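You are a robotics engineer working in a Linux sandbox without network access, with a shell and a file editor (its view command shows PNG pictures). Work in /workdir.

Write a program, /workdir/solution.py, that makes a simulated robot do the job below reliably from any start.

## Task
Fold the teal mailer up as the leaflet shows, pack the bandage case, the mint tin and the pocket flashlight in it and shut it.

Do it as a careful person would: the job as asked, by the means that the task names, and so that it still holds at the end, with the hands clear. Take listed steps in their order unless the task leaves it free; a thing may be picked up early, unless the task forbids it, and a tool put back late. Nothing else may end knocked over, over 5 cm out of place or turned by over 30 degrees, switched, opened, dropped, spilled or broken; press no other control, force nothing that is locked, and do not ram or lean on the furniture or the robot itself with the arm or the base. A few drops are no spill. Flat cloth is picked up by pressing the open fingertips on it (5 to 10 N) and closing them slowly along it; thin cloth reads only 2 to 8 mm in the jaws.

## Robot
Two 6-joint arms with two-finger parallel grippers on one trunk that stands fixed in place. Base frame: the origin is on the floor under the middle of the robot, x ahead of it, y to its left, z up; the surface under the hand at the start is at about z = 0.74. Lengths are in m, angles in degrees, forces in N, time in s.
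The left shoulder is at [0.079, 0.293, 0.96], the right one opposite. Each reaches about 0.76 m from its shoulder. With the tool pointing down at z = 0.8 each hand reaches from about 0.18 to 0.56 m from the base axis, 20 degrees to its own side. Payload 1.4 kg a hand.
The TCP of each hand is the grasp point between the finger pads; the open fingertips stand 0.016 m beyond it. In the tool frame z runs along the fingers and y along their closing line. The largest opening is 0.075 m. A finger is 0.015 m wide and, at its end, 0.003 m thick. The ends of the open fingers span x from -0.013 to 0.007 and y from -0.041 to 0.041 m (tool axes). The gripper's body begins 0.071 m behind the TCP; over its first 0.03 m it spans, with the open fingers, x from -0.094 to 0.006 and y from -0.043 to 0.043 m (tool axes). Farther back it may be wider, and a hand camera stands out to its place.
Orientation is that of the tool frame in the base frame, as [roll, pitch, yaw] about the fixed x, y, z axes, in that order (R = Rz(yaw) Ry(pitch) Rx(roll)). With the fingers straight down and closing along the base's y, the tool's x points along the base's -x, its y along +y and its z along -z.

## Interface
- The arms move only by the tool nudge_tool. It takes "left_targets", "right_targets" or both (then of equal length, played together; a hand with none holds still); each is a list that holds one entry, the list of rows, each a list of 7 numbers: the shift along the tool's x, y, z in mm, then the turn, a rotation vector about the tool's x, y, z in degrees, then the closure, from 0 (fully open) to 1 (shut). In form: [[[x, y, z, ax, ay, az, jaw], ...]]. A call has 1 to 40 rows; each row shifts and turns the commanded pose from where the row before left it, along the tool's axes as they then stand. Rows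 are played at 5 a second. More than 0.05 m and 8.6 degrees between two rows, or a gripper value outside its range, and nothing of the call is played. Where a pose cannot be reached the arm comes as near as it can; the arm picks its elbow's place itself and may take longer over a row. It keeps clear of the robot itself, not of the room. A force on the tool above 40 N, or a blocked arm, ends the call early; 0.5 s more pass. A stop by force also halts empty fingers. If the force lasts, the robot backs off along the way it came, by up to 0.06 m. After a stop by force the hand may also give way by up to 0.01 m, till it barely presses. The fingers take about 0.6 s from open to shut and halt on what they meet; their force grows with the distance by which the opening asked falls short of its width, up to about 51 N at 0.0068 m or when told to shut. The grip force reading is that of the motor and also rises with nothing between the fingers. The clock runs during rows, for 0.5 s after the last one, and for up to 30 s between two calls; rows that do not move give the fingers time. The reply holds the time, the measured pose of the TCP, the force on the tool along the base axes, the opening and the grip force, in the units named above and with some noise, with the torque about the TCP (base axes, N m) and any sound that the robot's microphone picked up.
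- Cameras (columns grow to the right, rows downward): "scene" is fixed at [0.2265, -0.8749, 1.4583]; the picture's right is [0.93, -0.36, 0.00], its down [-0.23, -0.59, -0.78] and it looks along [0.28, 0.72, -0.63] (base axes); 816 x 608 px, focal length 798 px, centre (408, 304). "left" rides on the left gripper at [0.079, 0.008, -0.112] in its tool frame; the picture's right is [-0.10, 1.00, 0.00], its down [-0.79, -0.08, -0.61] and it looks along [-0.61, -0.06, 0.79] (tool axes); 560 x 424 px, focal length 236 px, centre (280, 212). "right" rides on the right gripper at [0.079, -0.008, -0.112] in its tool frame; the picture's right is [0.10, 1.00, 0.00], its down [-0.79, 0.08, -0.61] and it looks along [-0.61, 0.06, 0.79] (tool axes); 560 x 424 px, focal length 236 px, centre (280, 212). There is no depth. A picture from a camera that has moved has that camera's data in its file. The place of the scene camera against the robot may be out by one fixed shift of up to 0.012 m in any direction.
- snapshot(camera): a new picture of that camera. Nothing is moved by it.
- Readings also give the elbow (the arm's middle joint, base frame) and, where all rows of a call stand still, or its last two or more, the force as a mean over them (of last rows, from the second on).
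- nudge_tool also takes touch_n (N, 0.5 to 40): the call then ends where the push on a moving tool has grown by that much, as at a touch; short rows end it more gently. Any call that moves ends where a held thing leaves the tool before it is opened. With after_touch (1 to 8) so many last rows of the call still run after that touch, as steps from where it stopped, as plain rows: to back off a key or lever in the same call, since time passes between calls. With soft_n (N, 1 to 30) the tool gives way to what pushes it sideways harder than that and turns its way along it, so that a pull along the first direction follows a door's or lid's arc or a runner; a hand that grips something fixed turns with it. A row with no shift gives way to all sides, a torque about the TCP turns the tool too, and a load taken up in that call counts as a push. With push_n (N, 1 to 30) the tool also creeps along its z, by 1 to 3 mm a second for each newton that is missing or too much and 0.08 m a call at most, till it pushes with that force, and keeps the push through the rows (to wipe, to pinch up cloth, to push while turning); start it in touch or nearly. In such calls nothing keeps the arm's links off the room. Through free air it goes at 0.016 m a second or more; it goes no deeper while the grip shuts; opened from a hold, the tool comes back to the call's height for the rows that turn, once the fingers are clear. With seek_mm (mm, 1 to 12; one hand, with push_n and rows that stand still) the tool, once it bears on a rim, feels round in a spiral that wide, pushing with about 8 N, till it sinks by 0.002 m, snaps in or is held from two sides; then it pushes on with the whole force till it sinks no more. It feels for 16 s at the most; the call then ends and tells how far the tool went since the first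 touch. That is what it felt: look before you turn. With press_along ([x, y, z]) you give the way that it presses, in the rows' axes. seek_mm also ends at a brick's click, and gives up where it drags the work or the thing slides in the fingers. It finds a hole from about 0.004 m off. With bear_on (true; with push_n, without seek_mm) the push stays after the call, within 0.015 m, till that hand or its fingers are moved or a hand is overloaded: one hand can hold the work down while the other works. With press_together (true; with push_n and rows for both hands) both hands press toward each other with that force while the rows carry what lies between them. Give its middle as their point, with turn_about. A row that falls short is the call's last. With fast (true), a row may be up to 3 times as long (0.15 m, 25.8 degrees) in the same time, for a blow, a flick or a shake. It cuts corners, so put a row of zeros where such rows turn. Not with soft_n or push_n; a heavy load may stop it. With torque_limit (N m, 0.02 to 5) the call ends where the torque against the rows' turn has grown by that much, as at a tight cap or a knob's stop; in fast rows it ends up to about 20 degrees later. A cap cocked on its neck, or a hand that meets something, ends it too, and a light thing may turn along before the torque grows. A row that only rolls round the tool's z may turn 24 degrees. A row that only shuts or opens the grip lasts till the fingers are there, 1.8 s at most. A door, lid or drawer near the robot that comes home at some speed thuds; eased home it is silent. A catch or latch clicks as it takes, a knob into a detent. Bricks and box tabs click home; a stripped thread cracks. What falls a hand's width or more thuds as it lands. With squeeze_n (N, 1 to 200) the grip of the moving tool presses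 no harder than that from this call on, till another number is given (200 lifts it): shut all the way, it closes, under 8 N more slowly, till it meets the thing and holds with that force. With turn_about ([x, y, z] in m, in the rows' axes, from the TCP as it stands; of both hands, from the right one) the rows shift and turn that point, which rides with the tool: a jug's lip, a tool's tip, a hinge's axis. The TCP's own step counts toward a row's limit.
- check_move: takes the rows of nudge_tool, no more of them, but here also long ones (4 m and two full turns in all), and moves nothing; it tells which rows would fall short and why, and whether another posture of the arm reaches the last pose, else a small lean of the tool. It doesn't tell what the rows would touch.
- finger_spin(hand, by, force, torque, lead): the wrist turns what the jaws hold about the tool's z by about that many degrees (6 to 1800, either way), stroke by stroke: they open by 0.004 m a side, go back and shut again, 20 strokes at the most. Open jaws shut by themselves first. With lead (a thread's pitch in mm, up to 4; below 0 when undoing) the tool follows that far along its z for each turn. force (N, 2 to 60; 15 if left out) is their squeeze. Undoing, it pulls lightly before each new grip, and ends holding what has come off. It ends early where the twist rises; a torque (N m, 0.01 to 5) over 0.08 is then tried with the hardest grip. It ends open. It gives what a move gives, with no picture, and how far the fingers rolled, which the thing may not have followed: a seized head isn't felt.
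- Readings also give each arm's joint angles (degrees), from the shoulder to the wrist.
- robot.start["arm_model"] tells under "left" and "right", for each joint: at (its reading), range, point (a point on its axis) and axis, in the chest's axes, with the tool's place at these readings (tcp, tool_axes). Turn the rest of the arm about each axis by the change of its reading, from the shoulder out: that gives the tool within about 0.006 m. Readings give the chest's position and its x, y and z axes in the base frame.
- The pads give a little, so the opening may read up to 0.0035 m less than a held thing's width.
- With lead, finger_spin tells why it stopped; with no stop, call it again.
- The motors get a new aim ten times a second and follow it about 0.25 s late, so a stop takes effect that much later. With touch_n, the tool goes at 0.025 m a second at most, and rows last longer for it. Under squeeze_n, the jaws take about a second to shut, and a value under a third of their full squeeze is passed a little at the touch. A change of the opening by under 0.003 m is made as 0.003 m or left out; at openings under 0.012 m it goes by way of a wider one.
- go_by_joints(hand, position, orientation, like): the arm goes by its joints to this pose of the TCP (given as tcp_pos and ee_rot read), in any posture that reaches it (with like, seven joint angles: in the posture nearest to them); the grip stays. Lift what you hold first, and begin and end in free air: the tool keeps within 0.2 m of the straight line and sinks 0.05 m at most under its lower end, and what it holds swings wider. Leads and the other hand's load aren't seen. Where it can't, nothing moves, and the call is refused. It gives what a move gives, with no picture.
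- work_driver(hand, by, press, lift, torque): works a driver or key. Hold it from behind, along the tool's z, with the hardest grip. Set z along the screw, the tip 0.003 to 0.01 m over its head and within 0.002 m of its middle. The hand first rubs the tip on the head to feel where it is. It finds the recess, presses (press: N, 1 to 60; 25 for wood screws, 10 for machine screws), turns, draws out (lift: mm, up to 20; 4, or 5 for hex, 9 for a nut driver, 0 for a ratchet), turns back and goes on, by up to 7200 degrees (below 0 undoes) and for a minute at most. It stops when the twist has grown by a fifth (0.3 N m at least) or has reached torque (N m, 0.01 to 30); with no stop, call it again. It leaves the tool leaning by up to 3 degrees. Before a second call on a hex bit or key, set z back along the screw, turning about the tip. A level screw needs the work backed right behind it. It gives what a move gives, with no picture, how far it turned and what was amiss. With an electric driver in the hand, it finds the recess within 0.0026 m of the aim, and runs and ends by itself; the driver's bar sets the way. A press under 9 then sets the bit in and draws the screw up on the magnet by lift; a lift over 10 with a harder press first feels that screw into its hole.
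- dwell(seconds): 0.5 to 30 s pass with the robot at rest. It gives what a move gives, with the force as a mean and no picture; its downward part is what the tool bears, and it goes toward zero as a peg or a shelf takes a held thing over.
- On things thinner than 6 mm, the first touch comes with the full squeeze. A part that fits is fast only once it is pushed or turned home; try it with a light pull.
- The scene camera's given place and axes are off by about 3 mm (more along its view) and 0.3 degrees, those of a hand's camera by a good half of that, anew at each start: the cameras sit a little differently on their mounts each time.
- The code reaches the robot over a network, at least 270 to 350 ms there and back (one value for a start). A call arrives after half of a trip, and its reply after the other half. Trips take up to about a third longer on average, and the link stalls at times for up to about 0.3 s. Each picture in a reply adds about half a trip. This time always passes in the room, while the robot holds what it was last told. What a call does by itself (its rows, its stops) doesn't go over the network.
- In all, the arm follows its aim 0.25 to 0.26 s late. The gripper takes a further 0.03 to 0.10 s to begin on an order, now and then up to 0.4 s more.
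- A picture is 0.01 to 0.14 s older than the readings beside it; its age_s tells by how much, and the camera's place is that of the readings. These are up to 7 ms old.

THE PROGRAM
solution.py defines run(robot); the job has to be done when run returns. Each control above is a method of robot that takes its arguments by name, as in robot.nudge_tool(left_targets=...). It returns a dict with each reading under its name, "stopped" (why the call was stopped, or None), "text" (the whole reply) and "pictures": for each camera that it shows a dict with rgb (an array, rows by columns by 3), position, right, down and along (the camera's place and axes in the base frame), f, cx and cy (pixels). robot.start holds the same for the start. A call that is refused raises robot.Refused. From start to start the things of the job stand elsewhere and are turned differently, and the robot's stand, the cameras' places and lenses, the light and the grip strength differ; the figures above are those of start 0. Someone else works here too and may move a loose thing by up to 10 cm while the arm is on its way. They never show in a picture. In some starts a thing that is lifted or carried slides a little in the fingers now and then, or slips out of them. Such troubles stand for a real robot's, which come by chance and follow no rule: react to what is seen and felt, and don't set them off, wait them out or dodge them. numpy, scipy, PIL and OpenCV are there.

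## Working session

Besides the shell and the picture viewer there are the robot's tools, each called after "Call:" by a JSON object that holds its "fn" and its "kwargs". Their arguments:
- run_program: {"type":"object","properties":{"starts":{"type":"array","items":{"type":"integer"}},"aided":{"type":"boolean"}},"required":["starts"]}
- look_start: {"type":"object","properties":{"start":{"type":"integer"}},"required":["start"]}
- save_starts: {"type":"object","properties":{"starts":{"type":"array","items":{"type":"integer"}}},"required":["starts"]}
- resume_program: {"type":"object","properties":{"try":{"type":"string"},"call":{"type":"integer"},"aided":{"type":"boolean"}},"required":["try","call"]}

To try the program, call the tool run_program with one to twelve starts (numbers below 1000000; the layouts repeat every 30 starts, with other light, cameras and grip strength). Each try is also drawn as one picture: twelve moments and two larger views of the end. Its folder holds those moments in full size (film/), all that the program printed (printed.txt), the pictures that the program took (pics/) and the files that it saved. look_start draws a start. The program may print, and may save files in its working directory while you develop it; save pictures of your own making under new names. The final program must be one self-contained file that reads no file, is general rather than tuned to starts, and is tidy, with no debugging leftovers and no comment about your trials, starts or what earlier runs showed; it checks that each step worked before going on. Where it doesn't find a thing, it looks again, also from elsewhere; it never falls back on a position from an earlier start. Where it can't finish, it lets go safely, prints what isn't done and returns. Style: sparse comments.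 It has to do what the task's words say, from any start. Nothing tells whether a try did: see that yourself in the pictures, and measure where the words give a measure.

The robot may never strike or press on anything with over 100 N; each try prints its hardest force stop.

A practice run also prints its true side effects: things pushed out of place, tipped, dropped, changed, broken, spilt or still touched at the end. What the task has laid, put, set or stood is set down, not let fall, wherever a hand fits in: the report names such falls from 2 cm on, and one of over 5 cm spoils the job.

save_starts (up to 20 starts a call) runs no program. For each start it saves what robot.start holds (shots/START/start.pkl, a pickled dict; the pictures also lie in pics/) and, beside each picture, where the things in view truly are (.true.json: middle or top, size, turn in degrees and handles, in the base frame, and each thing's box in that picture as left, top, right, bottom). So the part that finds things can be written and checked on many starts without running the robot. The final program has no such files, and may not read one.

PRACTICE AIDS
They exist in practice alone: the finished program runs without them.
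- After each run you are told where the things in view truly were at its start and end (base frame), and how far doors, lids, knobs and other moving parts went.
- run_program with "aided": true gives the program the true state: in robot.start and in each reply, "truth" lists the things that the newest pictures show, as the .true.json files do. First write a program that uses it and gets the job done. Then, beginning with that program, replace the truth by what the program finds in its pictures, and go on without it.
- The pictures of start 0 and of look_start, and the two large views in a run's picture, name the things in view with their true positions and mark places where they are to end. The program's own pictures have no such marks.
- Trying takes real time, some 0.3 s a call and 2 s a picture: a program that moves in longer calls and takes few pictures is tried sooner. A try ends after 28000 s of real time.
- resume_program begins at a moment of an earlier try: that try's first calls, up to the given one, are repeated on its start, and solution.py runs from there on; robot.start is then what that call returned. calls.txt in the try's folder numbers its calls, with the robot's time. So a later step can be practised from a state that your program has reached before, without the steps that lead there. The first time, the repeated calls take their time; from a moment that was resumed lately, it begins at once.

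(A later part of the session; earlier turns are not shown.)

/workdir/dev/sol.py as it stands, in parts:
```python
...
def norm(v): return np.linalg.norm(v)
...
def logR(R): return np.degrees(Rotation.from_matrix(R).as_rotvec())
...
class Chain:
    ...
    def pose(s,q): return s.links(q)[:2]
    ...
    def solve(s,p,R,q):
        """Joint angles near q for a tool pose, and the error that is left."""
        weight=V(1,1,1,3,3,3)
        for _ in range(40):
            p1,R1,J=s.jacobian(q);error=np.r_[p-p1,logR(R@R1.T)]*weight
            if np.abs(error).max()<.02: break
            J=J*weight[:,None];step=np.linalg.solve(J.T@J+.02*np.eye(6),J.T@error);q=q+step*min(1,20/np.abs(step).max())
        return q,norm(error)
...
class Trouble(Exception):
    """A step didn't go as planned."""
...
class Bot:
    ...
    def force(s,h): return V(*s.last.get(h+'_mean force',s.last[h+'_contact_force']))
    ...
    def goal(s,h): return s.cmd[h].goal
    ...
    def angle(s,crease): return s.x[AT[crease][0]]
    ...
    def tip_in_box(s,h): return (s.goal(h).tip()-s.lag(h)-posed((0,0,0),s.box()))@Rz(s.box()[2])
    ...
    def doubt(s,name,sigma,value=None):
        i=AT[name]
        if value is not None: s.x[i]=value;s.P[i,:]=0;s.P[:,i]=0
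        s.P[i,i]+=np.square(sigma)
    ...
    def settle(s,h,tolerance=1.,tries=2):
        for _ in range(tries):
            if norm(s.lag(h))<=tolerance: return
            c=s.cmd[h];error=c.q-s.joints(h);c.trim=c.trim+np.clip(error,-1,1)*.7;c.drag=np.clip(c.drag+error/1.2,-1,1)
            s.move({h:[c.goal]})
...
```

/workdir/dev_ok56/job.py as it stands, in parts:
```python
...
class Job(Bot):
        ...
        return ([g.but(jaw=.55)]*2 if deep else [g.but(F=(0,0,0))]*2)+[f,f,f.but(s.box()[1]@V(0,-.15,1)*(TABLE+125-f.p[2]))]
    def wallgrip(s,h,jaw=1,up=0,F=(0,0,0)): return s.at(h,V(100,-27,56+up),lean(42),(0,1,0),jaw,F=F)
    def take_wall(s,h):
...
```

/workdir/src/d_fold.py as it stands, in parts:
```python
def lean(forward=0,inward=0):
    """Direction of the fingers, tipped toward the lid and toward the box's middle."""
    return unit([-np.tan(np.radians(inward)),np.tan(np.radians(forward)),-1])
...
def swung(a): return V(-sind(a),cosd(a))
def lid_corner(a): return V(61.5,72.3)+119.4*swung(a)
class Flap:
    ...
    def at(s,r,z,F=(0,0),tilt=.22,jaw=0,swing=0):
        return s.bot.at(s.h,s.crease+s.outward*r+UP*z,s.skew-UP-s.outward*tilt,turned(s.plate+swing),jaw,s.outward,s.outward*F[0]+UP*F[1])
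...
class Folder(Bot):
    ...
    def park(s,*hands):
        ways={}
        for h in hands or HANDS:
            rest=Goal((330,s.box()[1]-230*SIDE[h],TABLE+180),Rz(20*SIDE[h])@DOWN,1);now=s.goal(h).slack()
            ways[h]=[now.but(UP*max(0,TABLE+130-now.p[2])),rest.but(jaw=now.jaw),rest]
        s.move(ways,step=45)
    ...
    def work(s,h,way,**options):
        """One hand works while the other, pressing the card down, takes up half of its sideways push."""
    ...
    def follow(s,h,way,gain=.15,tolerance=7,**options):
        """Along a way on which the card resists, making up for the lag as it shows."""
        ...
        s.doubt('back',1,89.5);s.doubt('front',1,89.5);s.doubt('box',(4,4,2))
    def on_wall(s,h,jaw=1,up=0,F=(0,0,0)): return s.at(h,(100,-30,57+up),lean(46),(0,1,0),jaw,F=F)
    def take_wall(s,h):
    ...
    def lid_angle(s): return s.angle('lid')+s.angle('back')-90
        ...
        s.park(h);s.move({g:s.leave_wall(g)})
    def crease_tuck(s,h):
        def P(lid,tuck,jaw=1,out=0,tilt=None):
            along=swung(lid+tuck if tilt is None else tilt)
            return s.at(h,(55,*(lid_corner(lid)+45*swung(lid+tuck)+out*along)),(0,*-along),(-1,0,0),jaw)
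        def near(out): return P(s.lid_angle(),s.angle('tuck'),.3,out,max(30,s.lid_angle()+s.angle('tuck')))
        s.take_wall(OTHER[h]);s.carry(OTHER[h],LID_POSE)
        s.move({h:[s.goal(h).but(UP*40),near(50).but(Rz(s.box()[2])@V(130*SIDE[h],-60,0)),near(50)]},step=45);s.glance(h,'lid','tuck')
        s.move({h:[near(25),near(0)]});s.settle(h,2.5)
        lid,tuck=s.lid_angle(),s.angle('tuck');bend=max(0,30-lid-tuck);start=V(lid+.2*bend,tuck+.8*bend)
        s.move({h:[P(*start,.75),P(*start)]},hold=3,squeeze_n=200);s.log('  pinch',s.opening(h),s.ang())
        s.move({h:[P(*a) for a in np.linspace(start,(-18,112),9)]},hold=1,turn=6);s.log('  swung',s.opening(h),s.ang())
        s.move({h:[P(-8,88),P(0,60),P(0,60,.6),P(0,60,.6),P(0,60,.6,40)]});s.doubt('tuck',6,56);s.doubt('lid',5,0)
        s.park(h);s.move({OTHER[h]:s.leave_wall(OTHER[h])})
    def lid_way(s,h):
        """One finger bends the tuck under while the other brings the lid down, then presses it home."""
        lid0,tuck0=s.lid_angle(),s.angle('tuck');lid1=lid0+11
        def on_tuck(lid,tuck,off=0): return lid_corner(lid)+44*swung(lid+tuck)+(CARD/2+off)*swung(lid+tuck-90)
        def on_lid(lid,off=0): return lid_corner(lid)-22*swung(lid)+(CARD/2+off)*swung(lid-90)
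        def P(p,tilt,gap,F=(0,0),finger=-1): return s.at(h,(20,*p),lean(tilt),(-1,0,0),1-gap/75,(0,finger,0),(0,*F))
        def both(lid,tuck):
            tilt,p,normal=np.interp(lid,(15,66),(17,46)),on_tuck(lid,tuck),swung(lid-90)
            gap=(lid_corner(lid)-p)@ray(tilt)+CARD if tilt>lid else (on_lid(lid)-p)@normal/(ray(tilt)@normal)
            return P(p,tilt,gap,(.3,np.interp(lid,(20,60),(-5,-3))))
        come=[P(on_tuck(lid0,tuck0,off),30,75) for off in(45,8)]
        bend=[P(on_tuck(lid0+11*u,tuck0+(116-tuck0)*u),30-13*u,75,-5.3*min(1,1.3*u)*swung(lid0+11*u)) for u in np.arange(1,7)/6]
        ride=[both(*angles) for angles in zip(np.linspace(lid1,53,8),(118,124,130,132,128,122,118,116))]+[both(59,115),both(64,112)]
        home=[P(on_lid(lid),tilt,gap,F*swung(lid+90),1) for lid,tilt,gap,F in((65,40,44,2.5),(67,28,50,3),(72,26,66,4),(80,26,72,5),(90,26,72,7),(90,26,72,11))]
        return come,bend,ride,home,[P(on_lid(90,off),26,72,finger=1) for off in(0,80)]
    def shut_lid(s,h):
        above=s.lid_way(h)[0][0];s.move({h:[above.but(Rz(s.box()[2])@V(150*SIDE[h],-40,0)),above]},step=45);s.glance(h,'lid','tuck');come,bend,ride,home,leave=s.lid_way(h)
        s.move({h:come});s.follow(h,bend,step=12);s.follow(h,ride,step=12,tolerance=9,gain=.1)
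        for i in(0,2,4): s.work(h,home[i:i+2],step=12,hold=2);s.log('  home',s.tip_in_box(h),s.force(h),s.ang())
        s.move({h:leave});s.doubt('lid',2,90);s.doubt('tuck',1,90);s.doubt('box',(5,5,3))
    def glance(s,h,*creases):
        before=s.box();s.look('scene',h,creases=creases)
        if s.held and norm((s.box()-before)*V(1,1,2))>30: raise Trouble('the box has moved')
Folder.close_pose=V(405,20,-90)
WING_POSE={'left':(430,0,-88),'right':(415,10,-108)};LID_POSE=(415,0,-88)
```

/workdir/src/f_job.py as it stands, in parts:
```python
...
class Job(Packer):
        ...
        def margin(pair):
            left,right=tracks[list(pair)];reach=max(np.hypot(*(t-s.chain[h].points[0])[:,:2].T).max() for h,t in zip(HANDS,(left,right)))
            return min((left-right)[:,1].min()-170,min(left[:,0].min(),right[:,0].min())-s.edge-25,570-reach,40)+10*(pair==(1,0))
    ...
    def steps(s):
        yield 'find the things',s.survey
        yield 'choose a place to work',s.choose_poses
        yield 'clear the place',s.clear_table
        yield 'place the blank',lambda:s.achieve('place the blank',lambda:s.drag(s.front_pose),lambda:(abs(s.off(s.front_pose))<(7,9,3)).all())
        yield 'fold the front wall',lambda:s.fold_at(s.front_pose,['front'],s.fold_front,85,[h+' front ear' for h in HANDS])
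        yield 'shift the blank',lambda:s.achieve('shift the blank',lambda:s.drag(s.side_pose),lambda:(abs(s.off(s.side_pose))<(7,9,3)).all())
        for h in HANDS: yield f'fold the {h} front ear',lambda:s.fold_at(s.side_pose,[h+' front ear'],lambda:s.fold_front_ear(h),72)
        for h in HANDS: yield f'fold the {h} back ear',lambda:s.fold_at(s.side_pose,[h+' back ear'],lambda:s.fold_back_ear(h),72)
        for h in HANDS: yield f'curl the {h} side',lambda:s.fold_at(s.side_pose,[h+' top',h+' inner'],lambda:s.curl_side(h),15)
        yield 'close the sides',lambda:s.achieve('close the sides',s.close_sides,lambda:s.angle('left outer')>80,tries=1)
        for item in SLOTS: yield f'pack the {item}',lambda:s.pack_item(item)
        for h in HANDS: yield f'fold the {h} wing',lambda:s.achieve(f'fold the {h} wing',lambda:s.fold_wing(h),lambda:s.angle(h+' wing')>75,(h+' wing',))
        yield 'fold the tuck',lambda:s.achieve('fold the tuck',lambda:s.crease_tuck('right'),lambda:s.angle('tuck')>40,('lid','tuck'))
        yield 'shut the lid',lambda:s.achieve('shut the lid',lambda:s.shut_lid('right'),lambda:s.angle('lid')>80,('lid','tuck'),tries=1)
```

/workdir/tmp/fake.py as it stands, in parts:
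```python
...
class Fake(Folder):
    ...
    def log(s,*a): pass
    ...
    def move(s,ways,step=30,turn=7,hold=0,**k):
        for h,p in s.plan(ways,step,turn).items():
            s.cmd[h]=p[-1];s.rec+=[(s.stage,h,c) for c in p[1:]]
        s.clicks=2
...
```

```bash
cd /workdir && cat src/dbg.py; echo ------; cat tmp/build.py; echo ------; cat tmp/rs; echo ------; cat tmp/lg; echo -----; cat tmp/sheet.py; echo -----; cat tmp/fake.py; echo ----; cat tmp/t7.py; echo; cat solution.py; ls runs | tail -12
```

```text
import pickle,inspect
class Debug:
    """mixin: logs, truth comparison, checkpoints"""
    T=None
    def __init__(s,robot,ck=None):
        s.calls=0;s.T={};s.fresh={};s.told={};s.said={};s.warned=-1;s.file=open('log.txt','a')
        if ck: s.__dict__.update(pickle.load(open(ck,'rb')));s.robot=robot;s.last=robot.start;s.truth(robot.start)
        else: s.truth(robot.start);super().__init__(robot)
    def truth(s,r):
        if r.get('truth') is not None: s.fresh={t['name'].replace('teal mailer ',''):t for t in r['truth']};s.T.update(s.fresh)
    def log(s,*a): print(*['('+','.join(f'{v:.0f}' for v in x.ravel())+')' if isinstance(x,np.ndarray) else float(f'{x:.3g}') if isinstance(x,float) else x for x in a],file=s.file,flush=True)
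    def call(s,control,**kw):
        r=super().call(control,**kw);s.calls+=1;s.truth(r)
        if r.get('stopped'): s.log('STOP',s.calls,r['stopped'][11:75])
        for k,v in r.items():
            if 'left_tcp_pos' in r and k not in('stopped','text','time_s','truth','pictures','arm_model','taken','stops so far') and not k.startswith(('left_','right_','chest','stopped')) and 'joints allow' not in k: s.log('EXTRA',s.calls,k[:60],str(v)[:160])
        return r
    def log_limit(s,h,q,g):
        c=s.chain[h]
        if (c.margin(q)<1 or q[2]<27) and s.warned!=s.calls: s.warned=s.calls;s.log('LIMIT',s.calls,h,q,g.tip())
    def ang(s):
        ab=lambda n:''.join(w[0] for w in n.split()).upper()
        m=s.T.get('teal mailer')
        if not m: return ''
        new={ab(n):t['now'] for n,t in sorted(s.fresh.items()) if 'now' in t and abs(t['now']-s.told.get(ab(n),0))>2.5};s.told.update(new)
        e=V(m['centre'][0]*1000,m['centre'][1]*1000,m['yaw'])-s.box();e[2]=wrap(e[2])
        return "| T{:+.0f},{:+.0f},{:+.0f}".format(*e)+(f" t{m['tilt']}" if m['tilt'] else '')+''.join(f" {k}={v:.0f}" for k,v in new.items())
    def show(s,views):
        tag=inspect.stack()[2].function;ims=[]
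        for v in views:
            im=np.clip(v.image*130,0,255).astype(np.uint8)
            for u in outline(v,s.from_box(v,s.x),s.angles())[2]: cv2.circle(im,tuple(np.round(u*8).astype(int).tolist()),8,(255,0,0),-1,cv2.LINE_AA,3)
            ims.append(cv2.resize(im,None,fx=424/v.h,fy=424/v.h))
        cv2.imwrite(f'v{s.calls:03d}_{tag}.png',np.hstack(ims)[...,::-1])
        ab=lambda n:''.join(w[0] for w in n.split()) if ' ' in n else n
        new={k:v for k,v in s.angles().items() if abs(v-s.said.get(k,0))>2.5};s.said.update(new)
        s.log('look',s.calls,tag,f'{s.stray(views)*100:.1f}%',s.box(),' '.join(f'{ab(k)}={v:.0f}' for k,v in new.items()),s.ang())
    def check(s,name):
        d={k:v for k,v in s.__dict__.items() if k not in('robot','file','last') and not callable(v)}
        pickle.dump(d,open(f'ck_{s.calls:03d}.pkl','wb'));s.log('CK',s.calls,name,f"{s.last['time_s']:.0f}s")
    def item_error(s,item,pose):
        t=s.fresh.get(item)
        if t is None or pose is None: return ''
        e=V(t['centre'][0]*1000,t['centre'][1]*1000,t['yaw'])-pose;e[2]=wrap(e[2],180)
        return 'T{:+.0f},{:+.0f},{:+.0f} z{:.0f}'.format(*e,t['centre'][2]*1000-748)+(f" tilt{t['tilt']}" if t['tilt'] else '')
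------
import glob,sys
src=''.join(open(f).read() for f in sorted(glob.glob('/workdir/src/?_*.py')))
open('/workdir/dev/sol.py','w').write(src+open('/workdir/src/dbg.py').read()+'''
class Dev(Debug,Job):
    def go(s,first=None,last=None):
        import traceback,time
        try:
            for name,step in s.steps():
                if first and first not in name: continue
                first=None;s.log('==',name,s.calls,f'cpu{time.process_time():.0f}');step()
                if last and last in name: break
            s.check('END');s.log(s.ang())
        except Trouble as e: s.check('GAVE UP');s.log(e,s.ang())
        except Exception: s.log(traceback.format_exc()[-900:])
''')
------
#!/bin/bash
# [PRE='python stmts on s'] rs run call first [last]  -> solution.py that resumes; rs alone -> whole run
cd /workdir; python3 tmp/build.py
if [ -z "$1" ]; then a="Dev(robot)";b="${2:+None,'$2'}"; else d=$(ls -d /workdir/runs/$1*|tail -1); a="Dev(robot,'$d/ck_$(printf %03d $2).pkl')";b="'$3'${4:+,'$4'}"; fi
printf "import sys; sys.path.insert(0,'/workdir/dev')\nfrom sol import *\ndef run(robot):\n    s=$a\n    ${PRE:-pass}\n    s.go($b)\n" > solution.py
------
#!/bin/bash
d=$(ls -d /workdir/runs/${2:-}*|tail -1); cat $d/log.txt | cut -c1-260 | sed -E '/settle/d' | sed -E "$1"
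-----
import sys,glob,os
from PIL import Image,ImageDraw
# usage: sheet.py [run] cols scale crop(x0,y0,x1,y1 or -) names...
a=sys.argv[1:]
d=sorted(glob.glob('/workdir/runs/*'))[-1]
if a[0].startswith('r'): d=glob.glob('/workdir/runs/%03d_*'%int(a.pop(0)[1:]))[0]
cols=int(a[0]);sc=float(a[1]);crop=None if a[2]=='-' else tuple(map(int,a[2].split(',')))
fs=[]
for n in a[3:]: fs+=sorted(glob.glob(f'{d}/pics/*{n}*.png')) or sorted(glob.glob(f'{d}/{n}*.png'))
ims=[]
for f in fs:
    im=Image.open(f).convert('RGB')
    if crop: im=im.crop(crop)
    im=im.resize((int(im.width*sc),int(im.height*sc)),Image.LANCZOS); ImageDraw.Draw(im).text((3,3),os.path.basename(f),fill=(255,255,0)); ims.append(im)
w=max(i.width for i in ims);h=max(i.height for i in ims)
W=Image.new('RGB',(w*cols,h*((len(ims)+cols-1)//cols)))
for k,i in enumerate(ims): W.paste(i,(k%cols*w,k//cols*h))
W.save('/workdir/tmp/a.png')
-----
import pickle,sys
for f in('a_geo','b_vis','c_bot','d_fold'): exec(open(f'/workdir/src/{f}.py').read())
class Rb: start=pickle.load(open('/workdir/shots/0/start.pkl','rb'))
class Fake(Folder):
    rec=None;stage=''
    def log(s,*a): pass
    ang=check=log_limit=log
    def look(s,*a,**k): pass
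    def move(s,ways,step=30,turn=7,hold=0,**k):
        for h,p in s.plan(ways,step,turn).items():
            s.cmd[h]=p[-1];s.rec+=[(s.stage,h,c) for c in p[1:]]
        s.clicks=2
    def true(s,h): return (s.goal(h).p,s.goal(h).R) if h in s.cmd else Folder.true(s,h)
    def opening(s,h): return 9
def record(pose):
    s=Fake(Rb);s.rec=[];s.x[AT['box']]=pose;s.park();s.rec=[]
    def go(n,f,*a): s.stage=n;f(*a);s.park()
    go('front',s.fold_front)
    for h in HANDS: go('fear'+h[0],s.fold_front_ear,h)
    for h in HANDS: go('bear'+h[0],s.fold_back_ear,h)
    for h in HANDS: go('curl'+h[0],s.curl_side,h)
    go('sides',s.close_sides)
    return s
def handpts(jaw):
    F=[(x,(1-jaw)*37.5+t,z) for x,z,t in((6,16,2.5),(-4,16,2.5),(-25,-8,6),(6,-8,6),(-50,-30,13),(6,-30,13),(-94,-52,21),(6,-60,24))];F=np.array(F)
    return np.vstack([F,F*[1,-1,1],grid((-94,6),(-43,43),(-95,-71)),grid((-80,-10),(-32,32),(-200,-140)),grid((76,100),(-18,18),(-133,-109))])
----
exec(open('/workdir/tmp/fake.py').read())
np.set_printoptions(suppress=True,linewidth=200)
s=Fake(Rb);s.rec=[];h='right'
def P(lid,tuck,X=30):
    along=swung(lid+tuck);return s.at(h,(X,*(lid_corner(lid)+45*along)),(0,*-along),(-1,0,0),1)
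for pose in((400,0,-90),(430,0,-90),(460,0,-90),(430,60,-90),(430,0,-105),(430,0,-75),(430,0,-60)):
    s.x[AT['box']]=pose;print(pose)
    for X in(0,50):
        q=V(0,25,85,65,90,0);out=[]
        for t in(30,45,60,75,90,100,110,120):
            g=P(0,t,X);q,e=s.chain[h].solve(g.p,g.R,q);out.append(round(s.chain[h].margin(q)-10*e))
        print('  ',X,out,q.round(),s.chain[h].links(q)[3][3:5].round().tolist())

import sys; sys.path.insert(0,'/workdir/dev')
from sol import *
def run(robot):
    s=Dev(robot,'/workdir/runs/081_start31/ck_450.pkl')
    pass
    s.go('fold the tuck')
072_start31
073_start31
074_start31
075_start31
076_start31
077_start31
078_start31
079_start31
080_start31
081_start31
082_start31
083_start31
```

View /workdir/start0/pics/000_scene.png

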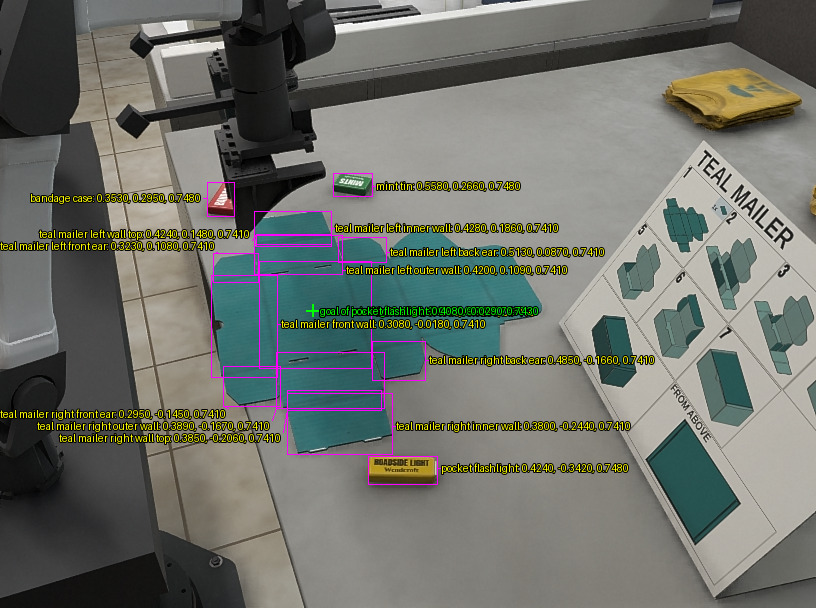

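```bash
cd /workdir && ls runs/081_start31 | head -100; tmp/lg '' 081 | tail -60
```

```text
calls.txt
ck_238.pkl
ck_265.pkl
ck_272.pkl
ck_282.pkl
ck_301.pkl
ck_324.pkl
ck_344.pkl
ck_364.pkl
ck_386.pkl
ck_417.pkl
ck_450.pkl
ck_467.pkl
ck_494.pkl
film
film.png
log.txt
pics
printed.txt
solution.py
v241_glance.png
v249_glance.png
v258_glance.png
v268_glance.png
v285_glance.png
v301_achieve.png
v303_sight.png
v312_glance.png
v324_achieve.png
v326_sight.png
v338_hunt.png
v344_achieve.png
v346_sight.png
v355_glance.png
v364_achieve.png
v366_sight.png
v375_glance.png
v386_achieve.png
v389_glance.png
v396_carry.png
v400_glance.png
v412_carry.png
v417_achieve.png
v420_glance.png
v425_carry.png
v429_glance.png
v445_carry.png
v450_achieve.png
v453_glance.png
v461_glance.png
v470_glance.png
v494_achieve.png
  follow (-89,11,124) (-4,6,1) 54.9 | T-17,+3,+1 LLW=102 L=0
  follow (-89,13,125) (-5,5,0) 54.9 | T-17,+3,+1
  follow (-69,24,127) (-2,-2,-2) 44.3 | T-16,+2,+1 LLW=129
  flat 9.1 | T-16,+2,+0 LLW=172
look 412 carry 0.0% (428,0,-89) lw=91 | T-14,+1,+0 t1 LLW=91
look 417 achieve 0.0% (428,0,-89)  | T-14,+1,+0
== fold the right wing 417 cpu10
CK 417 fold the right wing 713s
look 420 glance 0.1% (428,-0,-89)  | T-14,+1,+0
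  wall 8.9 (1,-0,0) | T-14,+0,+0
look 425 carry 0.4% (416,8,-107)  | T-13,+0,+1
look 429 glance 0.3% (416,8,-107)  | T-14,+1,+2
  follow (138,27,123) (-4,10,2) 33.3 | T-17,+0,-0 L=6 RLW=32
  follow (137,30,124) (-3,7,1) 33.4 | T-17,+0,-0
  follow (136,32,125) (-3,5,-0) 33.4 | T-17,+0,-0
  follow (118,24,132) (-1,-3,-7) 54.7 | T-17,+0,-0 RLW=50
  follow (117,23,130) (0,-2,-5) 54.7 | T-17,+0,-0
  follow (95,10,120) (-1,8,5) 54.9 | T-17,+0,-0 L=1 RLW=92
  follow (92,13,123) (2,6,2) 54.9 | T-17,+0,-0 RLW=96
  follow (72,31,130) (-1,-7,-5) 45.0 | T-15,+0,+1 L=-2 RLW=124
  follow (69,21,127) (2,3,-2) 45.0 | T-15,+0,+1
  flat 7.8 | T-15,+0,+1 L=0 RLW=172
look 445 carry 0.0% (438,-5,-90) rw=91 | T-15,+1,+1 LIW=92 RLW=90
look 450 achieve 0.0% (437,-5,-90)  | T-13,+1,+1 LWT=88
== shut the lid 450 cpu12
CK 450 shut the lid 771s
look 453 glance 0.0% (437,-5,-90)  | T-13,+1,+1
  rim (-98,21,70) (-2,3,16) | T-13,+1,+1
  searched 0.0153 0.0148 (437,-5,-90)
look 461 glance 1.5% (437,-5,-90)  | T-13,+1,+1
  pinch 2.1 | T-13,+1,+1 L=12 TF=17
  swung 2.1 | T-13,+0,+1 BW=86 L=-9 TF=106
CK 467 lid 802s
  searched 0.0199 0.0338 (438,-6,-89)
look 470 glance 2.0% (437,-5,-90) lid=4 tuck=50 | T-13,+0,+1 BW=89 L=2 TF=54
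  follow (22,1,193) (-2,3,6) 69.7 | T-13,+0,+1 L=6 TF=77
  follow (22,1,194) (-2,2,5) 69.9 | T-13,+0,+1
  follow (21,-5,177) (-1,-3,-1) 69.7 | T-13,+0,+1 TF=93
  follow (21,-9,157) (-1,-2,-1) 69.7 | T-13,+0,+1 L=13 TF=111
  follow (21,-16,156) (-1,-3,-10) 42.2 | T-13,+0,+1 L=16 TF=106
  follow (20,-17,156) (-0,-2,-10) 42.2 | T-13,+0,+1
  follow (21,-17,155) (-1,-2,-9) 42.2 | T-13,+0,+1
  follow (22,-29,147) (-2,-4,-21) 39.5 | T-13,+0,+1 L=26 TF=101
  follow (22,-34,143) (-2,1,-17) 39.5 | T-12,+0,+1 L=31 TF=97
  follow (22,-34,143) (-2,1,-17) 39.5 | T-12,+0,+1
  follow (32,-64,89) (-12,21,15) 39.1 | T-0,-2,+8 L=68 TF=67
  follow (24,-59,92) (-4,16,12) 39.1 | T+1,-2,+9 TF=72
  follow (24,-49,101) (-4,6,4) 39.1 | T+1,-2,+9 L=61 TF=80
  follow (12,-50,85) (8,-1,-5) 39.3 | T+2,-2,+9 L=65 TF=90
  follow (16,-50,84) (4,-2,-3) 39.1 | T+2,-2,+9
  home (20,-39,105) (-2,-2,2) | T+2,-2,+9 L=70 TF=60
  home (23,-46,77) (1,-0,2) | T+3,-2,+9 L=84
  home (23,-48,68) (-2,-0,13) | T+3,-2,+9 FW=91 L=87 TF=43
  scan lid 90.0 55 4.191124
  scan tuck 90.0 65 0.68322563
  searched 0.194 0.00859 (453,-7,-81)
  scan tuck 58.5 45 0.80062103
look 494 achieve 0.0% (453,-7,-81) lid=56 tuck=45 | T-14,+0,+0 L=52 TF=47
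CK 494 GAVE UP 844s
could not shut the lid | T-14,+0,+0
```

```bash
cd /workdir && grep -n "def " dev/job.py | tail -20; sed -n '/def press_wall/,$p' dev/job.py | cut -c1-260; cat runs/056*/log.txt | cut -c1-200 | tail -40; cat runs/055*/log.txt | cut -c1-200 | tail -30
```

```text
173:    def take_wall(s,h):
177:    def bear(s,h):
179:    def carry(s,h,target):
183:    def follow(s,h,way,n=2,gain=.15,most=4,tol=7,**kw):
195:    def wingway(s,h,dip=20):
197:        def W(x,y,gap,F=(0,0),z=125): return s.at(h,(x,y,z),(-cosd(dip),0,-sind(dip)),(0,0,1),1-gap/75,(0,-1,0),(F[0],F[1],0))
198:        def A(b,r=45):
203:    def wing(s,h):
210:    def press_wall(s,h):
211:        def P(z,F=0,t=8): return s.at(h,(98,22,74+z),lean(5,31),turned(-8),F=F*lean(0,t))
216:    def lidangle(s): return s.x[IX['lid']]+s.x[IX['back']]-90
217:    def tuck(s,h):
218:        def G(l,t,jaw=1,out=0,tilt=None):
228:    def lidway(s,h,l0,t0,r=41):
229:        def ontuck(l,t,off=0): return corner(l)+r*swung(l+t)+(T/2+off)*swung(l+t-90)
230:        def onlid(l,off=0): return corner(l)-22*swung(l)+(T/2+off)*swung(l-90)
231:        def G(p,tilt,gap,F=(0,0),finger=-1): return s.at(h,(20,*p),lean(tilt),(-1,0,0),1-gap/75,(0,finger,0),(0,*F))
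232:        def both(l,t):
241:    def shut(s,h):
242:        def way(): return s.lidway(h,s.lidangle(),s.x[IX['tuck']])
    def press_wall(s,h):
        def P(z,F=0,t=8): return s.at(h,(98,22,74+z),lean(5,31),turned(-8),F=F*lean(0,t))
        s.move({h:[P(60).but(s.box()[1]@V(30*SIDE[h],0,0)),P(25)]},step=45);s.look('scene',h,tag='rim')
        s.move({h:[P(8)]});s.settle(h,tol=1.5,n=3);s.log('  over',s.tipat(h))
        s.held={**s.held,h:P(0,17)};s.move({h:[P(0),P(-1,3,25),P(0,7,20),s.held[h]]},step=5,hold=1);s.log('  rim',s.tipat(h),s.force(h),s.ang())
        if s.tipat(h)[2]<58: raise Short('off the rim')
    def lidangle(s): return s.x[IX['lid']]+s.x[IX['back']]-90
    def tuck(s,h):
        def G(l,t,jaw=1,out=0,tilt=None):
            tilt=l+t if tilt is None else tilt
            return s.at(h,(30,*(corner(l)+45*swung(l+t)+out*swung(tilt))),(0,*-swung(tilt)),(-1,0,0),jaw)
        l,t=s.lidangle(),s.x[IX['tuck']];a=max(30,l+t)
        s.move({h:[s.arm[h].goal.but(UP*40),G(l,t,.3,50,a).but(s.box()[1]@V(130*SIDE[h],-60,0)),G(l,t,.3,50,a)]},step=45);s.look('scene',h,tag='tuck')
        l,t=s.lidangle(),s.x[IX['tuck']];a=max(30,l+t);l1=l+(a-l-t)*.4
        s.move({h:[G(l,t,.3,25,a),G(l,t,.3,0,a)]});s.settle(h,tol=2.5)
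        s.move({h:[G(l1,a-l1,.75),G(l1,a-l1)]},hold=3,squeeze_n=200);s.log('  pinch',s.tipat(h),s.opening(h),s.ang())
        s.move({h:[G(l1+(-18-l1)*u,a-l1+(112-a+l1)*u) for u in np.linspace(0,1,9)]},hold=1,turn=6);s.log('  swung',s.tipat(h),s.opening(h),s.ang())
        s.move({h:[G(-8,88),G(0,60),G(0,60,.6),G(0,60,.6),G(0,60,.6,40)]});s.log('  free',s.ang());s.doubt('tuck',6,60);s.doubt('lid',5,0)
    def lidway(s,h,l0,t0,r=41):
        def ontuck(l,t,off=0): return corner(l)+r*swung(l+t)+(T/2+off)*swung(l+t-90)
        def onlid(l,off=0): return corner(l)-22*swung(l)+(T/2+off)*swung(l-90)
        def G(p,tilt,gap,F=(0,0),finger=-1): return s.at(h,(20,*p),lean(tilt),(-1,0,0),1-gap/75,(0,finger,0),(0,*F))
        def both(l,t):
            tilt=max(30,l-8);p=ontuck(l,t);c=ray(tilt);n=swung(l-90)
            gap=(corner(l)-p)@c+T if tilt>l else (onlid(l)-p)@n/(c@n)
            return G(p,tilt,gap,2*swung(l+90)-4*swung(l))
        l1=max(l0+8,21);come=[G(ontuck(l0,t0,45),30,70),G(ontuck(l0,t0,8),30,70)]
        bend=[G(ontuck(l0+(l1-l0)*u,t0+(116-t0)*u,1),30,70,-4.5*min(1,2*u)*unit(swung(l0)+swung(l1+t0-90+u*40))) for u in np.linspace(0,1,7)]
        ride=[both(l,116) for l in np.linspace(l1,53,6)]+[both(60,114),both(66,110)]
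        home=[G(onlid(l),a,gap,F*swung(l+90),1) for l,a,gap,F in((66,42,42,2.5),(67,28,48,3),(72,26,66,4),(80,26,72,5),(90,26,72,7),(90,26,72,11))]
        return come,bend,ride,home,[G(onlid(90),26,72,finger=1),G(onlid(90,80),26,72,finger=1)]
    def shut(s,h):
        def way(): return s.lidway(h,s.lidangle(),s.x[IX['tuck']])
        s.move({h:[s.arm[h].goal.but(UP*30),way()[0][0]]},step=45);s.look('scene',h,tag='shut')
        come,bend,ride,home,off=way()
        s.move({h:come});s.follow(h,bend[1:],n=2,step=12,tol=7);s.follow(h,ride,n=2,step=12,tol=9,gain=.1)
        for u in(home[:2],home[2:4],home[4:]): s.work(h,u,step=12,hold=2);s.log('  home',s.tipat(h),s.force(h),s.ang())
        s.move({h:off,OTHER[h]:s.release(OTHER[h],60)});s.log('  free',s.ang());s.doubt('lid',2,90);s.doubt('tuck',1,90)
look shut [(178, 279), (95, 172)] med 0.53 box (425,-1,-91) tuck=63
  follow (20,4,191) (-0,2,4) 69.4 | T417,0,-89 BW=91 L=8 TF=88
  follow (20,-4,173) (0,-3,1) 69.4 | T417,0,-89 L=13 TF=102
  follow (20,-8,159) (0,-3,-4) 69.4 | T417,0,-89 L=15 TF=114
  follow (20,-23,145) (-0,4,2) 39.7 | T417,0,-89 L=29
  follow (20,-32,129) (0,-2,-3) 39.7 | T417,0,-89 L=39
  follow (19,-45,101) (1,2,3) 39.7 | T417,0,-89 LLW=93 L=55 TF=113
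  follow (19,-51,77) (1,-1,3) 39.7 | T417,0,-89 L=67
  home (21,-32,107) (-1,-2,2) | T417,0,-89 LLW=95 L=70 TF=104
  home (22,-40,82) (2,-0,3) | T417,0,-89 L=84 TF=95
  home (24,-45,68) (-0,-1,12) | T417,0,-89 LLW=91 L=91 TF=88
  free | T417,0,-89
look end [(124, 244), (161, 227), (159, 227)] med 0.51 box (425,-1,-91) lid=90 tuck=90
| T417,0,-89
look rim [(203, 297), (81, 155)] med 0.64 box (426,-1,-91) 
  settle (2,0,-1)
  settle (-0,0,-2)
  settle (-0,0,-2)
  over (-98,21,78)
  rim (-98,20,67) (1,1,15) | T415,0,-90
look tuck [(206, 304), (185, 220)] med 0.51 box (425,-1,-91) 
  pinch (29,15,227) 2.2 | T415,0,-90 BW=91 L=12 TF=17
LIMIT right 0.01 (55,49,122,-89,144,-100) (469,-32,925)
  swung (22,58,183) 2.4 | T415,0,-90 t2 BW=87 LIW=88 LWT=92 L=-14 TF=113
  free | T417,0,-89 BW=89 L=2 TF=59
CHECKPOINT tuck 224
look shut [(176, 297), (93, 157)] med 0.52 box (425,-1,-91) tuck=62
  follow (20,1,191) (0,2,4) 69.4 | T417,0,-89 BW=91 L=8 TF=86
  follow (19,-7,172) (1,-2,1) 69.4 | T417,0,-89 L=13 TF=101
  follow (20,-11,152) (0,-2,1) 69.4 | T417,0,-89 TF=118
  follow (20,-25,143) (-0,4,0) 42.7 | T417,0,-89 L=28 TF=113
  follow (20,-34,125) (0,-1,-2) 42.9 | T417,0,-89 L=39 TF=115
  follow (19,-44,99) (1,1,2) 42.9 | T417,0,-89 LLW=93 L=54
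  follow (19,-49,77) (1,-2,2) 42.7 | T417,0,-89 L=65 TF=114
  follow (20,-51,71) (-0,-2,2) 42.7 | T417,0,-89 LLW=95 L=68 TF=112
  home (19,-16,122) (4,-1,9) | T417,0,-89 FW=85 L=59 TF=102
  home (19,-10,114) (2,-1,22) | T417,0,-89
  free | T393,-6,-92 FW=89 LLW=91 L=40 TF=67
look end [(0, 254), (0, 236), (0, 221)] med nan box (425,-1,-91) lid=90 tuck=90
| T374,-236,-151 L=31 TF=48
```

```bash
cd /workdir && cat > tmp/t7.py <<'E'
exec(open('/workdir/tmp/fake.py').read())
np.set_printoptions(suppress=True,linewidth=200)
s=Fake(Rb);s.rec=[];h='right'
print(s.chain[h].range.T, s.chain[h].points.round())
def P(lid,tuck,X=30):
    along=swung(lid+tuck);return s.at(h,(X,*(lid_corner(lid)+45*along)),(0,*-along),(-1,0,0),1)
for pose in((400,0,-90),(430,0,-90),(460,0,-90),(490,0,-90),(430,60,-90),(460,60,-90),(430,0,-105),(430,0,-120),(430,0,-135),(430,0,-75),(430,0,-60)):
    s.x[AT['box']]=pose;print(pose)
    for X in(0,50):
        q=V(0,25,85,65,90,0);out=[]
        for t in(10,20,30,45,60,75,90,100,110,120):
            g=P(0,t,X);q,e=s.chain[h].solve(g.p,g.R,q);out.append(round(min(s.chain[h].margin(q),q[2]-28)-10*e))
        print('  ',X,out,q.round())
E
python3 tmp/t7.py
```

```text
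[[-148.  -88.    2.  -88.    2. -118.]
 [ 173.  118.  175.   88.  178.  118.]] [[  60. -300.  919.]
 [  77. -289.  960.]
 [ 152. -239. 1208.]
 [ 362. -100. 1217.]
 [ 395.  -79. 1143.]
 [ 362. -100. 1108.]]
(400, 0, -90)
   0 [-236, 7, 27, 51, 40, 29, 11, -19, -38, -48] [  59.   80.   97. -136.  138. -130.]
   50 [-5, 18, 34, 55, 43, 33, 4, -25, -44, -55] [  55.   78.  110. -143.  135. -126.]
(430, 0, -90)
   0 [-347, -53, 25, 51, 42, 33, 14, -14, -32, -42] [  56.   81.   94. -130.  136. -126.]
   50 [-142, 14, 33, 57, 45, 36, 7, -20, -38, -49] [  51.   78.  106. -137.  133. -122.]
(460, 0, -90)
   0 [-485, -226, -42, -77, -98, -112, -117, -112, -102, -90] [  52.  155.  -62.  -47.  133. -123.]
   50 [-328, -29, -63, -91, -110, -124, -128, -123, -114, -102] [  48.  163.  -74.  -40.  130. -119.]
(490, 0, -90)
   0 [-699, -379, -30, -69, -92, -107, -112, -107, -98, -84] [  49.  151.  -56.  -46.  131. -120.]
   50 [-510, -168, -52, -84, -105, -119, -123, -118, -109, -97] [  45.  159.  -69.  -40.  128. -117.]
(430, 60, -90)
   0 [-633, -367, -92, 33, 39, 29, 23, -6, -23, -32] [  60.   87.   75. -120.  138. -131.]
   50 [-392, -117, 22, 50, 42, 32, 15, -12, -31, -41] [  56.   81.   91. -128.  136. -127.]
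(460, 60, -90)
   0 [-661, -409, -201, 24, 41, 32, 25, -1, -18, -26] [  57.   88.   70. -114.  136. -127.]
   50 [-512, -259, -35, -74, -95, -110, -114, -110, -100, -87] [  53.  153.  -59.  -48.  134. -124.]
(430, 0, -105)
   0 [-427, -191, 7, 34, 33, 20, 13, -20, -38, -45] [  56.   88.   73. -133.  145. -146.]
   50 [-123, 8, 23, 43, 34, 21, 13, -27, -46, -54] [  54.   83.   91. -142.  144. -143.]
(430, 0, -120)
   0 [-460, -301, -156, -36, -53, -61, -86, -60, -59, -55] [ 56. 118. -27.  96. 210.   8.]
   50 [-120, -1, 10, 22, 28, 13, -20, -12, -22, -33] [ 55.  67.  79.  42. 210.   9.]
(430, 0, -135)
   0 [-431, -367, -313, -255, -238, -286, -423, -580, -536, -543] [ 55. 117.   6. 227. 149. 166.]
   50 [-113, -20, -8, -5, -10, -35, -269, -240, -194, -182] [ 55. 117.   7. 219. 149. 161.]
(430, 0, -75)
   0 [-314, 6, 34, 55, 50, 40, 7, -15, -31, -42] [  53.   76.  107. -130.  123. -112.]
   50 [-174, 18, 39, 50, 45, 38, 2, -20, -36, -46] [  47.   75.  115. -134.  117. -107.]
(430, 0, -60)
   0 [-251, 17, 40, 41, 38, 34, 2, -19, -34, -43] [  50.   74.  115. -131.  107. -100.]
   50 [-178, 20, 36, 35, 34, 31, -1, -21, -36, -45] [  42.   74.  119. -133.  100.  -96.]
```

```bash
cd /workdir && grep -il "click" runs/056*/* 2>/dev/null; tail -5 runs/056*/calls.txt | cut -c1-200; python3 - <<'E'
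import re
p='/workdir/src/d_fold.py';t=open(p).read()
a=t.index("    def crease_tuck");b=t.index("    def glance")
new='''    def crease_tuck(s,h):
        """Pinch the tuck and swing it forward; then the upper finger pushes it on, toward the lid's crease."""
        def P(lid,tuck,jaw=1,out=0,tilt=None,load=0,finger=None):
            along=swung(lid+tuck if tilt is None else tilt);tip=lid_corner(lid)+44*swung(lid+tuck)+out*along
            return s.at(h,(35,*tip),(0,*-along),(-1,0,0),jaw,finger,V(0,1.2,-4.4)*load)
        def near(out): return P(s.lid_angle(),s.angle('tuck'),.3,out,max(30,s.lid_angle()+s.angle('tuck')))
        s.move({h:[s.goal(h).but(UP*40),near(50).but(Rz(s.box()[2])@V(130*SIDE[h],-60,0)),near(50)]},step=45);s.glance(h,'lid','tuck')
        s.move({h:[near(25),near(0)]});s.settle(h,2.5)
        lid,tuck=s.lid_angle(),s.angle('tuck');bend=max(0,30-lid-tuck);start=V(lid+.2*bend,tuck+.8*bend)
        s.move({h:[P(*start,.75),P(*start)]},hold=3,squeeze_n=200);s.log('  pinch',s.opening(h),s.ang())
        if not 1<s.opening(h)<4.5: raise Trouble('missed the tuck')
        s.move({h:[P(*a,load=min(.7,i/4)) for i,a in enumerate(np.linspace(start,(4,82),7))]},hold=1,turn=6);s.log('  swung',s.lag(h),s.opening(h),s.ang())
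        def push(tuck,load=1,jaw=.45,out=0): return P(4,tuck,jaw,out,84,load,UP)
        s.move({h:[push(82,.9,.85),push(84,1,.7),push(90)]},hold=1);s.log('  open',s.lag(h),s.ang())
        s.follow(h,[push(tuck) for tuck in(100,110,120,MOST)],step=12)
        s.move({h:[push(105,.6),push(80,.2),push(50,0),push(50,0,out=50)]},step=15);s.doubt('tuck',6,66);s.doubt('lid',5,0);s.doubt('box',(4,4,2))
    def lid_way(s,h):
        """One finger bends the tuck under; then the two hold it and the lid between them and bring the lid down."""
        lid0,tuck0=s.lid_angle(),s.angle('tuck');lid1=max(lid0+3,18)
        def P(p,tilt,gap,F=(0,0),finger=-1): return s.at(h,(25,*p),lean(tilt),(-1,0,0),1-gap/75,(0,finger,0),(0,*F))
        def on_lid(lid,off=0): return lid_corner(lid)-44*swung(lid)+(CARD/2+off)*swung(lid-90)
        def wedge(lid,tuck,F=(0,0),off=0):
            p=lid_corner(lid)+44*swung(lid+tuck)+(CARD/2+off)*swung(lid+tuck-90);out=lid_corner(lid)-p
            tilt=max(np.interp(p[1],(150,200),(18,30)),lid-90+tuck/2);normal=swung(lid-90)
            gap=out@ray(tilt)+CARD if tilt>lid else (on_lid(lid)-p)@normal/(ray(tilt)@normal)
            return P(p,tilt,min(75,gap+2*off+np.interp(out@swung(tilt),(4,16),(40,0))),F)
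        come=[wedge(lid0,tuck0,off=off) for off in(45,8)]
        bend=[wedge(lid0+(lid1-lid0)*u,tuck0+(HOLD-tuck0)*u,V(1,-4.2)*u**.7) for u in np.arange(1,7)/6]
        flat=[wedge(lid1,tuck,(0,-3)) for tuck in FLAT]
        ride=[wedge(lid,np.interp(lid,(50,65),(HOLD,112)),(-.8,-3)) for lid in(*np.linspace(lid1+4,max(lid1+5,54),6),60,65)]
        home=[P(on_lid(lid),tilt,gap,F*swung(lid+90),1) for lid,tilt,gap,F in((66,20,50,3),(67,12,56,3),(70,12,75,4),(80,12,75,6),(90,12,75,8),(90,12,75,12))]
        return come,bend,flat,ride,home,[P(on_lid(90,off),12,75,finger=1) for off in(0,80)]
    def shut_lid(s,h):
        above=s.lid_way(h)[0][0];s.move({h:[above.but(Rz(s.box()[2])@V(150*SIDE[h],-40,0)),above]},step=45);s.glance(h,'lid','tuck');come,bend,flat,ride,home,leave=s.lid_way(h)
        s.move({h:come},squeeze_n=25);s.follow(h,bend,step=12);s.follow(h,flat,step=12);s.follow(h,ride,step=12,tolerance=9,gain=.1)
        for i in(0,2,4): s.work(h,home[i:i+2],step=12,hold=2);s.log('  home',s.tip_in_box(h),s.force(h),s.ang())
        s.move({h:leave});s.doubt('lid',2,90);s.doubt('tuck',1,90);s.doubt('box',(5,5,3))
'''
t=t[:a]+new+t[b:]
t=t.replace("(100,-30,57+up),lean(46)","(100,-27,56+up),lean(42)").replace(";LID_POSE=(415,0,-88)",";MOST=130;HOLD=122;FLAT=(135,150,165,176,160,140)")
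open(p,'w').write(t)
p='/workdir/src/f_job.py';t=open(p).read()
t=t.replace("lambda:s.angle('tuck')>40","lambda:s.angle('tuck')>50")
open(p,'w').write(t)
E
cat > tmp/t7.py <<'E'
exec(open('/workdir/tmp/fake.py').read())
np.set_printoptions(suppress=True,linewidth=200)
class F2(Fake):
    def opening(s,h): return 2.3
    def glance(s,*a): pass
for pose in((400,0,-90),(430,0,-90),(450,0,-90),(430,60,-90),(415,10,-108),(430,0,-108),(415,60,-108),(400,100,-100)):
    s=F2(Rb);s.rec=[];s.x[AT['box']]=pose;s.doubt('back',1,90);s.park();out=[]
    for f in(s.crease_tuck,s.shut_lid):
        s.rec=[];f('right');ch=s.chain['right']
        m=[(round(min(ch.margin(c.q),c.q[2]-26)),round(norm(ch.pose(c.q)[0]-c.goal.p),1),round(norm(logR(ch.pose(c.q)[1].T@c.goal.R)),1)) for _,h,c in s.rec]
        out.append((min(x[0] for x in m),max(x[1] for x in m),max(x[2] for x in m),int(np.argmin([x[0] for x in m])),len(m)));s.park()
    print(pose,[tuple(map(float,o)) for o in out])
E
python3 tmp/t7.py
```

```text
240 469.6 s nudge_tool
241 470.0 s snapshot
242 470.6 s snapshot
243 471.2 s snapshot
244 482.5 s dwell
(400, 0, -90) [(16.0, 0.0, 0.0, 0.0, 51.0), (18.0, 0.0, 0.0, 14.0, 61.0)]
(430, 0, -90) [(16.0, 0.0, 0.0, 0.0, 51.0), (9.0, 0.0, 0.0, 14.0, 61.0)]
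(450, 0, -90) [(16.0, 0.0, 0.0, 0.0, 51.0), (2.0, 0.1, 1.7, 14.0, 61.0)]
(430, 60, -90) [(2.0, 0.2, 2.9, 15.0, 51.0), (2.0, 23.6, 2.3, 13.0, 61.0)]
(415, 10, -108) [(2.0, 0.0, 0.2, 13.0, 49.0), (2.0, 0.1, 2.2, 12.0, 59.0)]
(430, 0, -108) [(2.0, 0.0, 0.0, 13.0, 49.0), (2.0, 0.2, 2.7, 12.0, 59.0)]
(415, 60, -108) [(2.0, 14.9, 7.2, 12.0, 49.0), (2.0, 30.7, 2.8, 11.0, 59.0)]
(400, 100, -100) [(2.0, 28.2, 3.1, 14.0, 51.0), (2.0, 39.9, 5.3, 12.0, 60.0)]
```

```bash
cd /workdir && tmp/rs 081 450 'fold the tuck'
```

```text
(no output)
```

Call:
{"fn": "resume_program", "kwargs": {"try": "081_start31", "call": 450, "aided": true}}

```text
start 31: the program ran to its end; ended at 846 s after 43 calls; force stops 0; side effects: none; picture: runs/084_start31/film.png
truly, at the start (base frame, m): teal mailer middle [0.314, 0.168, 0.741], turned -92.0 degrees; bandage case middle [0.294, 0.521, 0.748], turned -12.0 degrees; teal mailer inside top [0.318, 0.167, 0.743], turned -92.0 degrees; mint tin middle [0.484, 0.387, 0.748], turned -33.0 degrees; pocket flashlight middle [0.208, -0.18, 0.748], turned 30.0 degrees; teal mailer right outer wall middle [0.308, 0.029, 0.741], turned to 0.0 degrees (shut 90.0, open 0.0); teal mailer right wall top middle [0.306, -0.01, 0.741], turned to 0.0 degrees (shut 90.0, open 0.0); teal mailer right front ear middle [0.213, 0.044, 0.741], turned to -0.0 degrees (shut 90.0, open 0.0); teal mailer left front ear middle [0.224, 0.299, 0.741], turned to -0.0 degrees (shut 90.0, open 0.0); teal mailer right inner wall middle [0.305, -0.048, 0.741], turned to 0.0 degrees (shut 90.0, open 0.0); teal mailer left wall top middle [0.322, 0.345, 0.741], turned to 0.0 degrees (shut 90.0, open 0.0); teal mailer left inner wall middle [0.323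, 0.383, 0.741], turned to 0.0 degrees (shut 90.0, open 0.0); teal mailer left outer wall middle [0.32, 0.306, 0.741], turned to 0.0 degrees (shut 90.0, open 0.0); teal mailer right back ear middle [0.404, 0.036, 0.741], turned to 0.0 degrees (shut 90.0, open 0.0); teal mailer front wall middle [0.217, 0.172, 0.741], turned to 0.0 degrees (shut 90.0, open 0.0); teal mailer left back ear middle [0.415, 0.291, 0.741], turned to 0.0 degrees (shut 90.0, open 0.0)
truly, at the end (base frame, m): teal mailer middle [0.381, -0.088, 0.741], turned -123.0 degrees; bandage case middle [0.378, -0.096, 0.751], turned -32.0 degrees; mint tin middle [0.417, -0.037, 0.751], turned -33.0 degrees; pocket flashlight middle [0.365, -0.147, 0.751], turned -32.0 degrees; teal mailer right lid wing middle [0.352, -0.179, 0.868], turned to 89.9 degrees (shut 90.0, open 0.0); teal mailer right wall top middle [0.326, -0.171, 0.813], turned to 89.1 degrees (shut 90.0, open 0.0); teal mailer right outer wall middle [0.324, -0.174, 0.777], turned to 89.6 degrees (shut 90.0, open 0.0); teal mailer tuck flap middle [0.391, -0.094, 0.925], turned to 91.6 degrees (shut 90.0, open 0.0); teal mailer right inner wall middle [0.328, -0.168, 0.778], turned to 90.3 degrees (shut 90.0, open 0.0); teal mailer lid middle [0.425, -0.116, 0.872], turned to 8.4 degrees (shut 90.0, open 0.0); teal mailer back wall middle [0.432, -0.121, 0.777], turned to 90.3 degrees (shut 90.0, open 0.0); teal mailer front wall middle [0.329, -0.054, 0.777], turned to 89.6 degrees (shut 90.0, open 0.0); teal mailer left lid wing middle [0.453, -0.025, 0.868], turned to 91.7 degrees (shut 90.0, open 0.0); teal mailer left front ear middle [0.407, 0.015, 0.776], turned to 89.5 degrees (shut 90.0, open 0.0); teal mailer left wall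 top middle [0.436, -0.004, 0.813], turned to 89.0 degrees (shut 90.0, open 0.0); teal mailer left outer wall middle [0.438, -0.001, 0.777], turned to 89.6 degrees (shut 90.0, open 0.0)
truly, parts that move: teal mailer right outer wall turns from 90 (shut) to 0 (open) degrees: 0 at the start, 0 to 89.6 on the way, 89.6 at the end; teal mailer right wall top turns from 90 (shut) to 0 (open) degrees: 0 at the start, 0 to 89.3 on the way, 89.1 at the end; teal mailer right front ear turns from 90 (shut) to 0 (open) degrees: -0 at the start, -0 to -0 on the way, -0 at the end; teal mailer left front ear turns from 90 (shut) to 0 (open) degrees: -0 at the start, -0 to 89.5 on the way, 89.5 at the end; teal mailer right inner wall turns from 90 (shut) to 0 (open) degrees: 0 at the start, 0 to 90.3 on the way, 90.3 at the end; teal mailer left wall top turns from 90 (shut) to 0 (open) degrees: 0 at the start, 0 to 89.2 on the way, 89 at the end; teal mailer left inner wall turns from 90 (shut) to 0 (open) degrees: 0 at the start, 0 to 90.4 on the way, 90.4 at the end; teal mailer left outer wall turns from 90 (shut) to 0 (open) degrees: 0 at the start, 0 to 89.6 on the way, 89.6 at the end
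```

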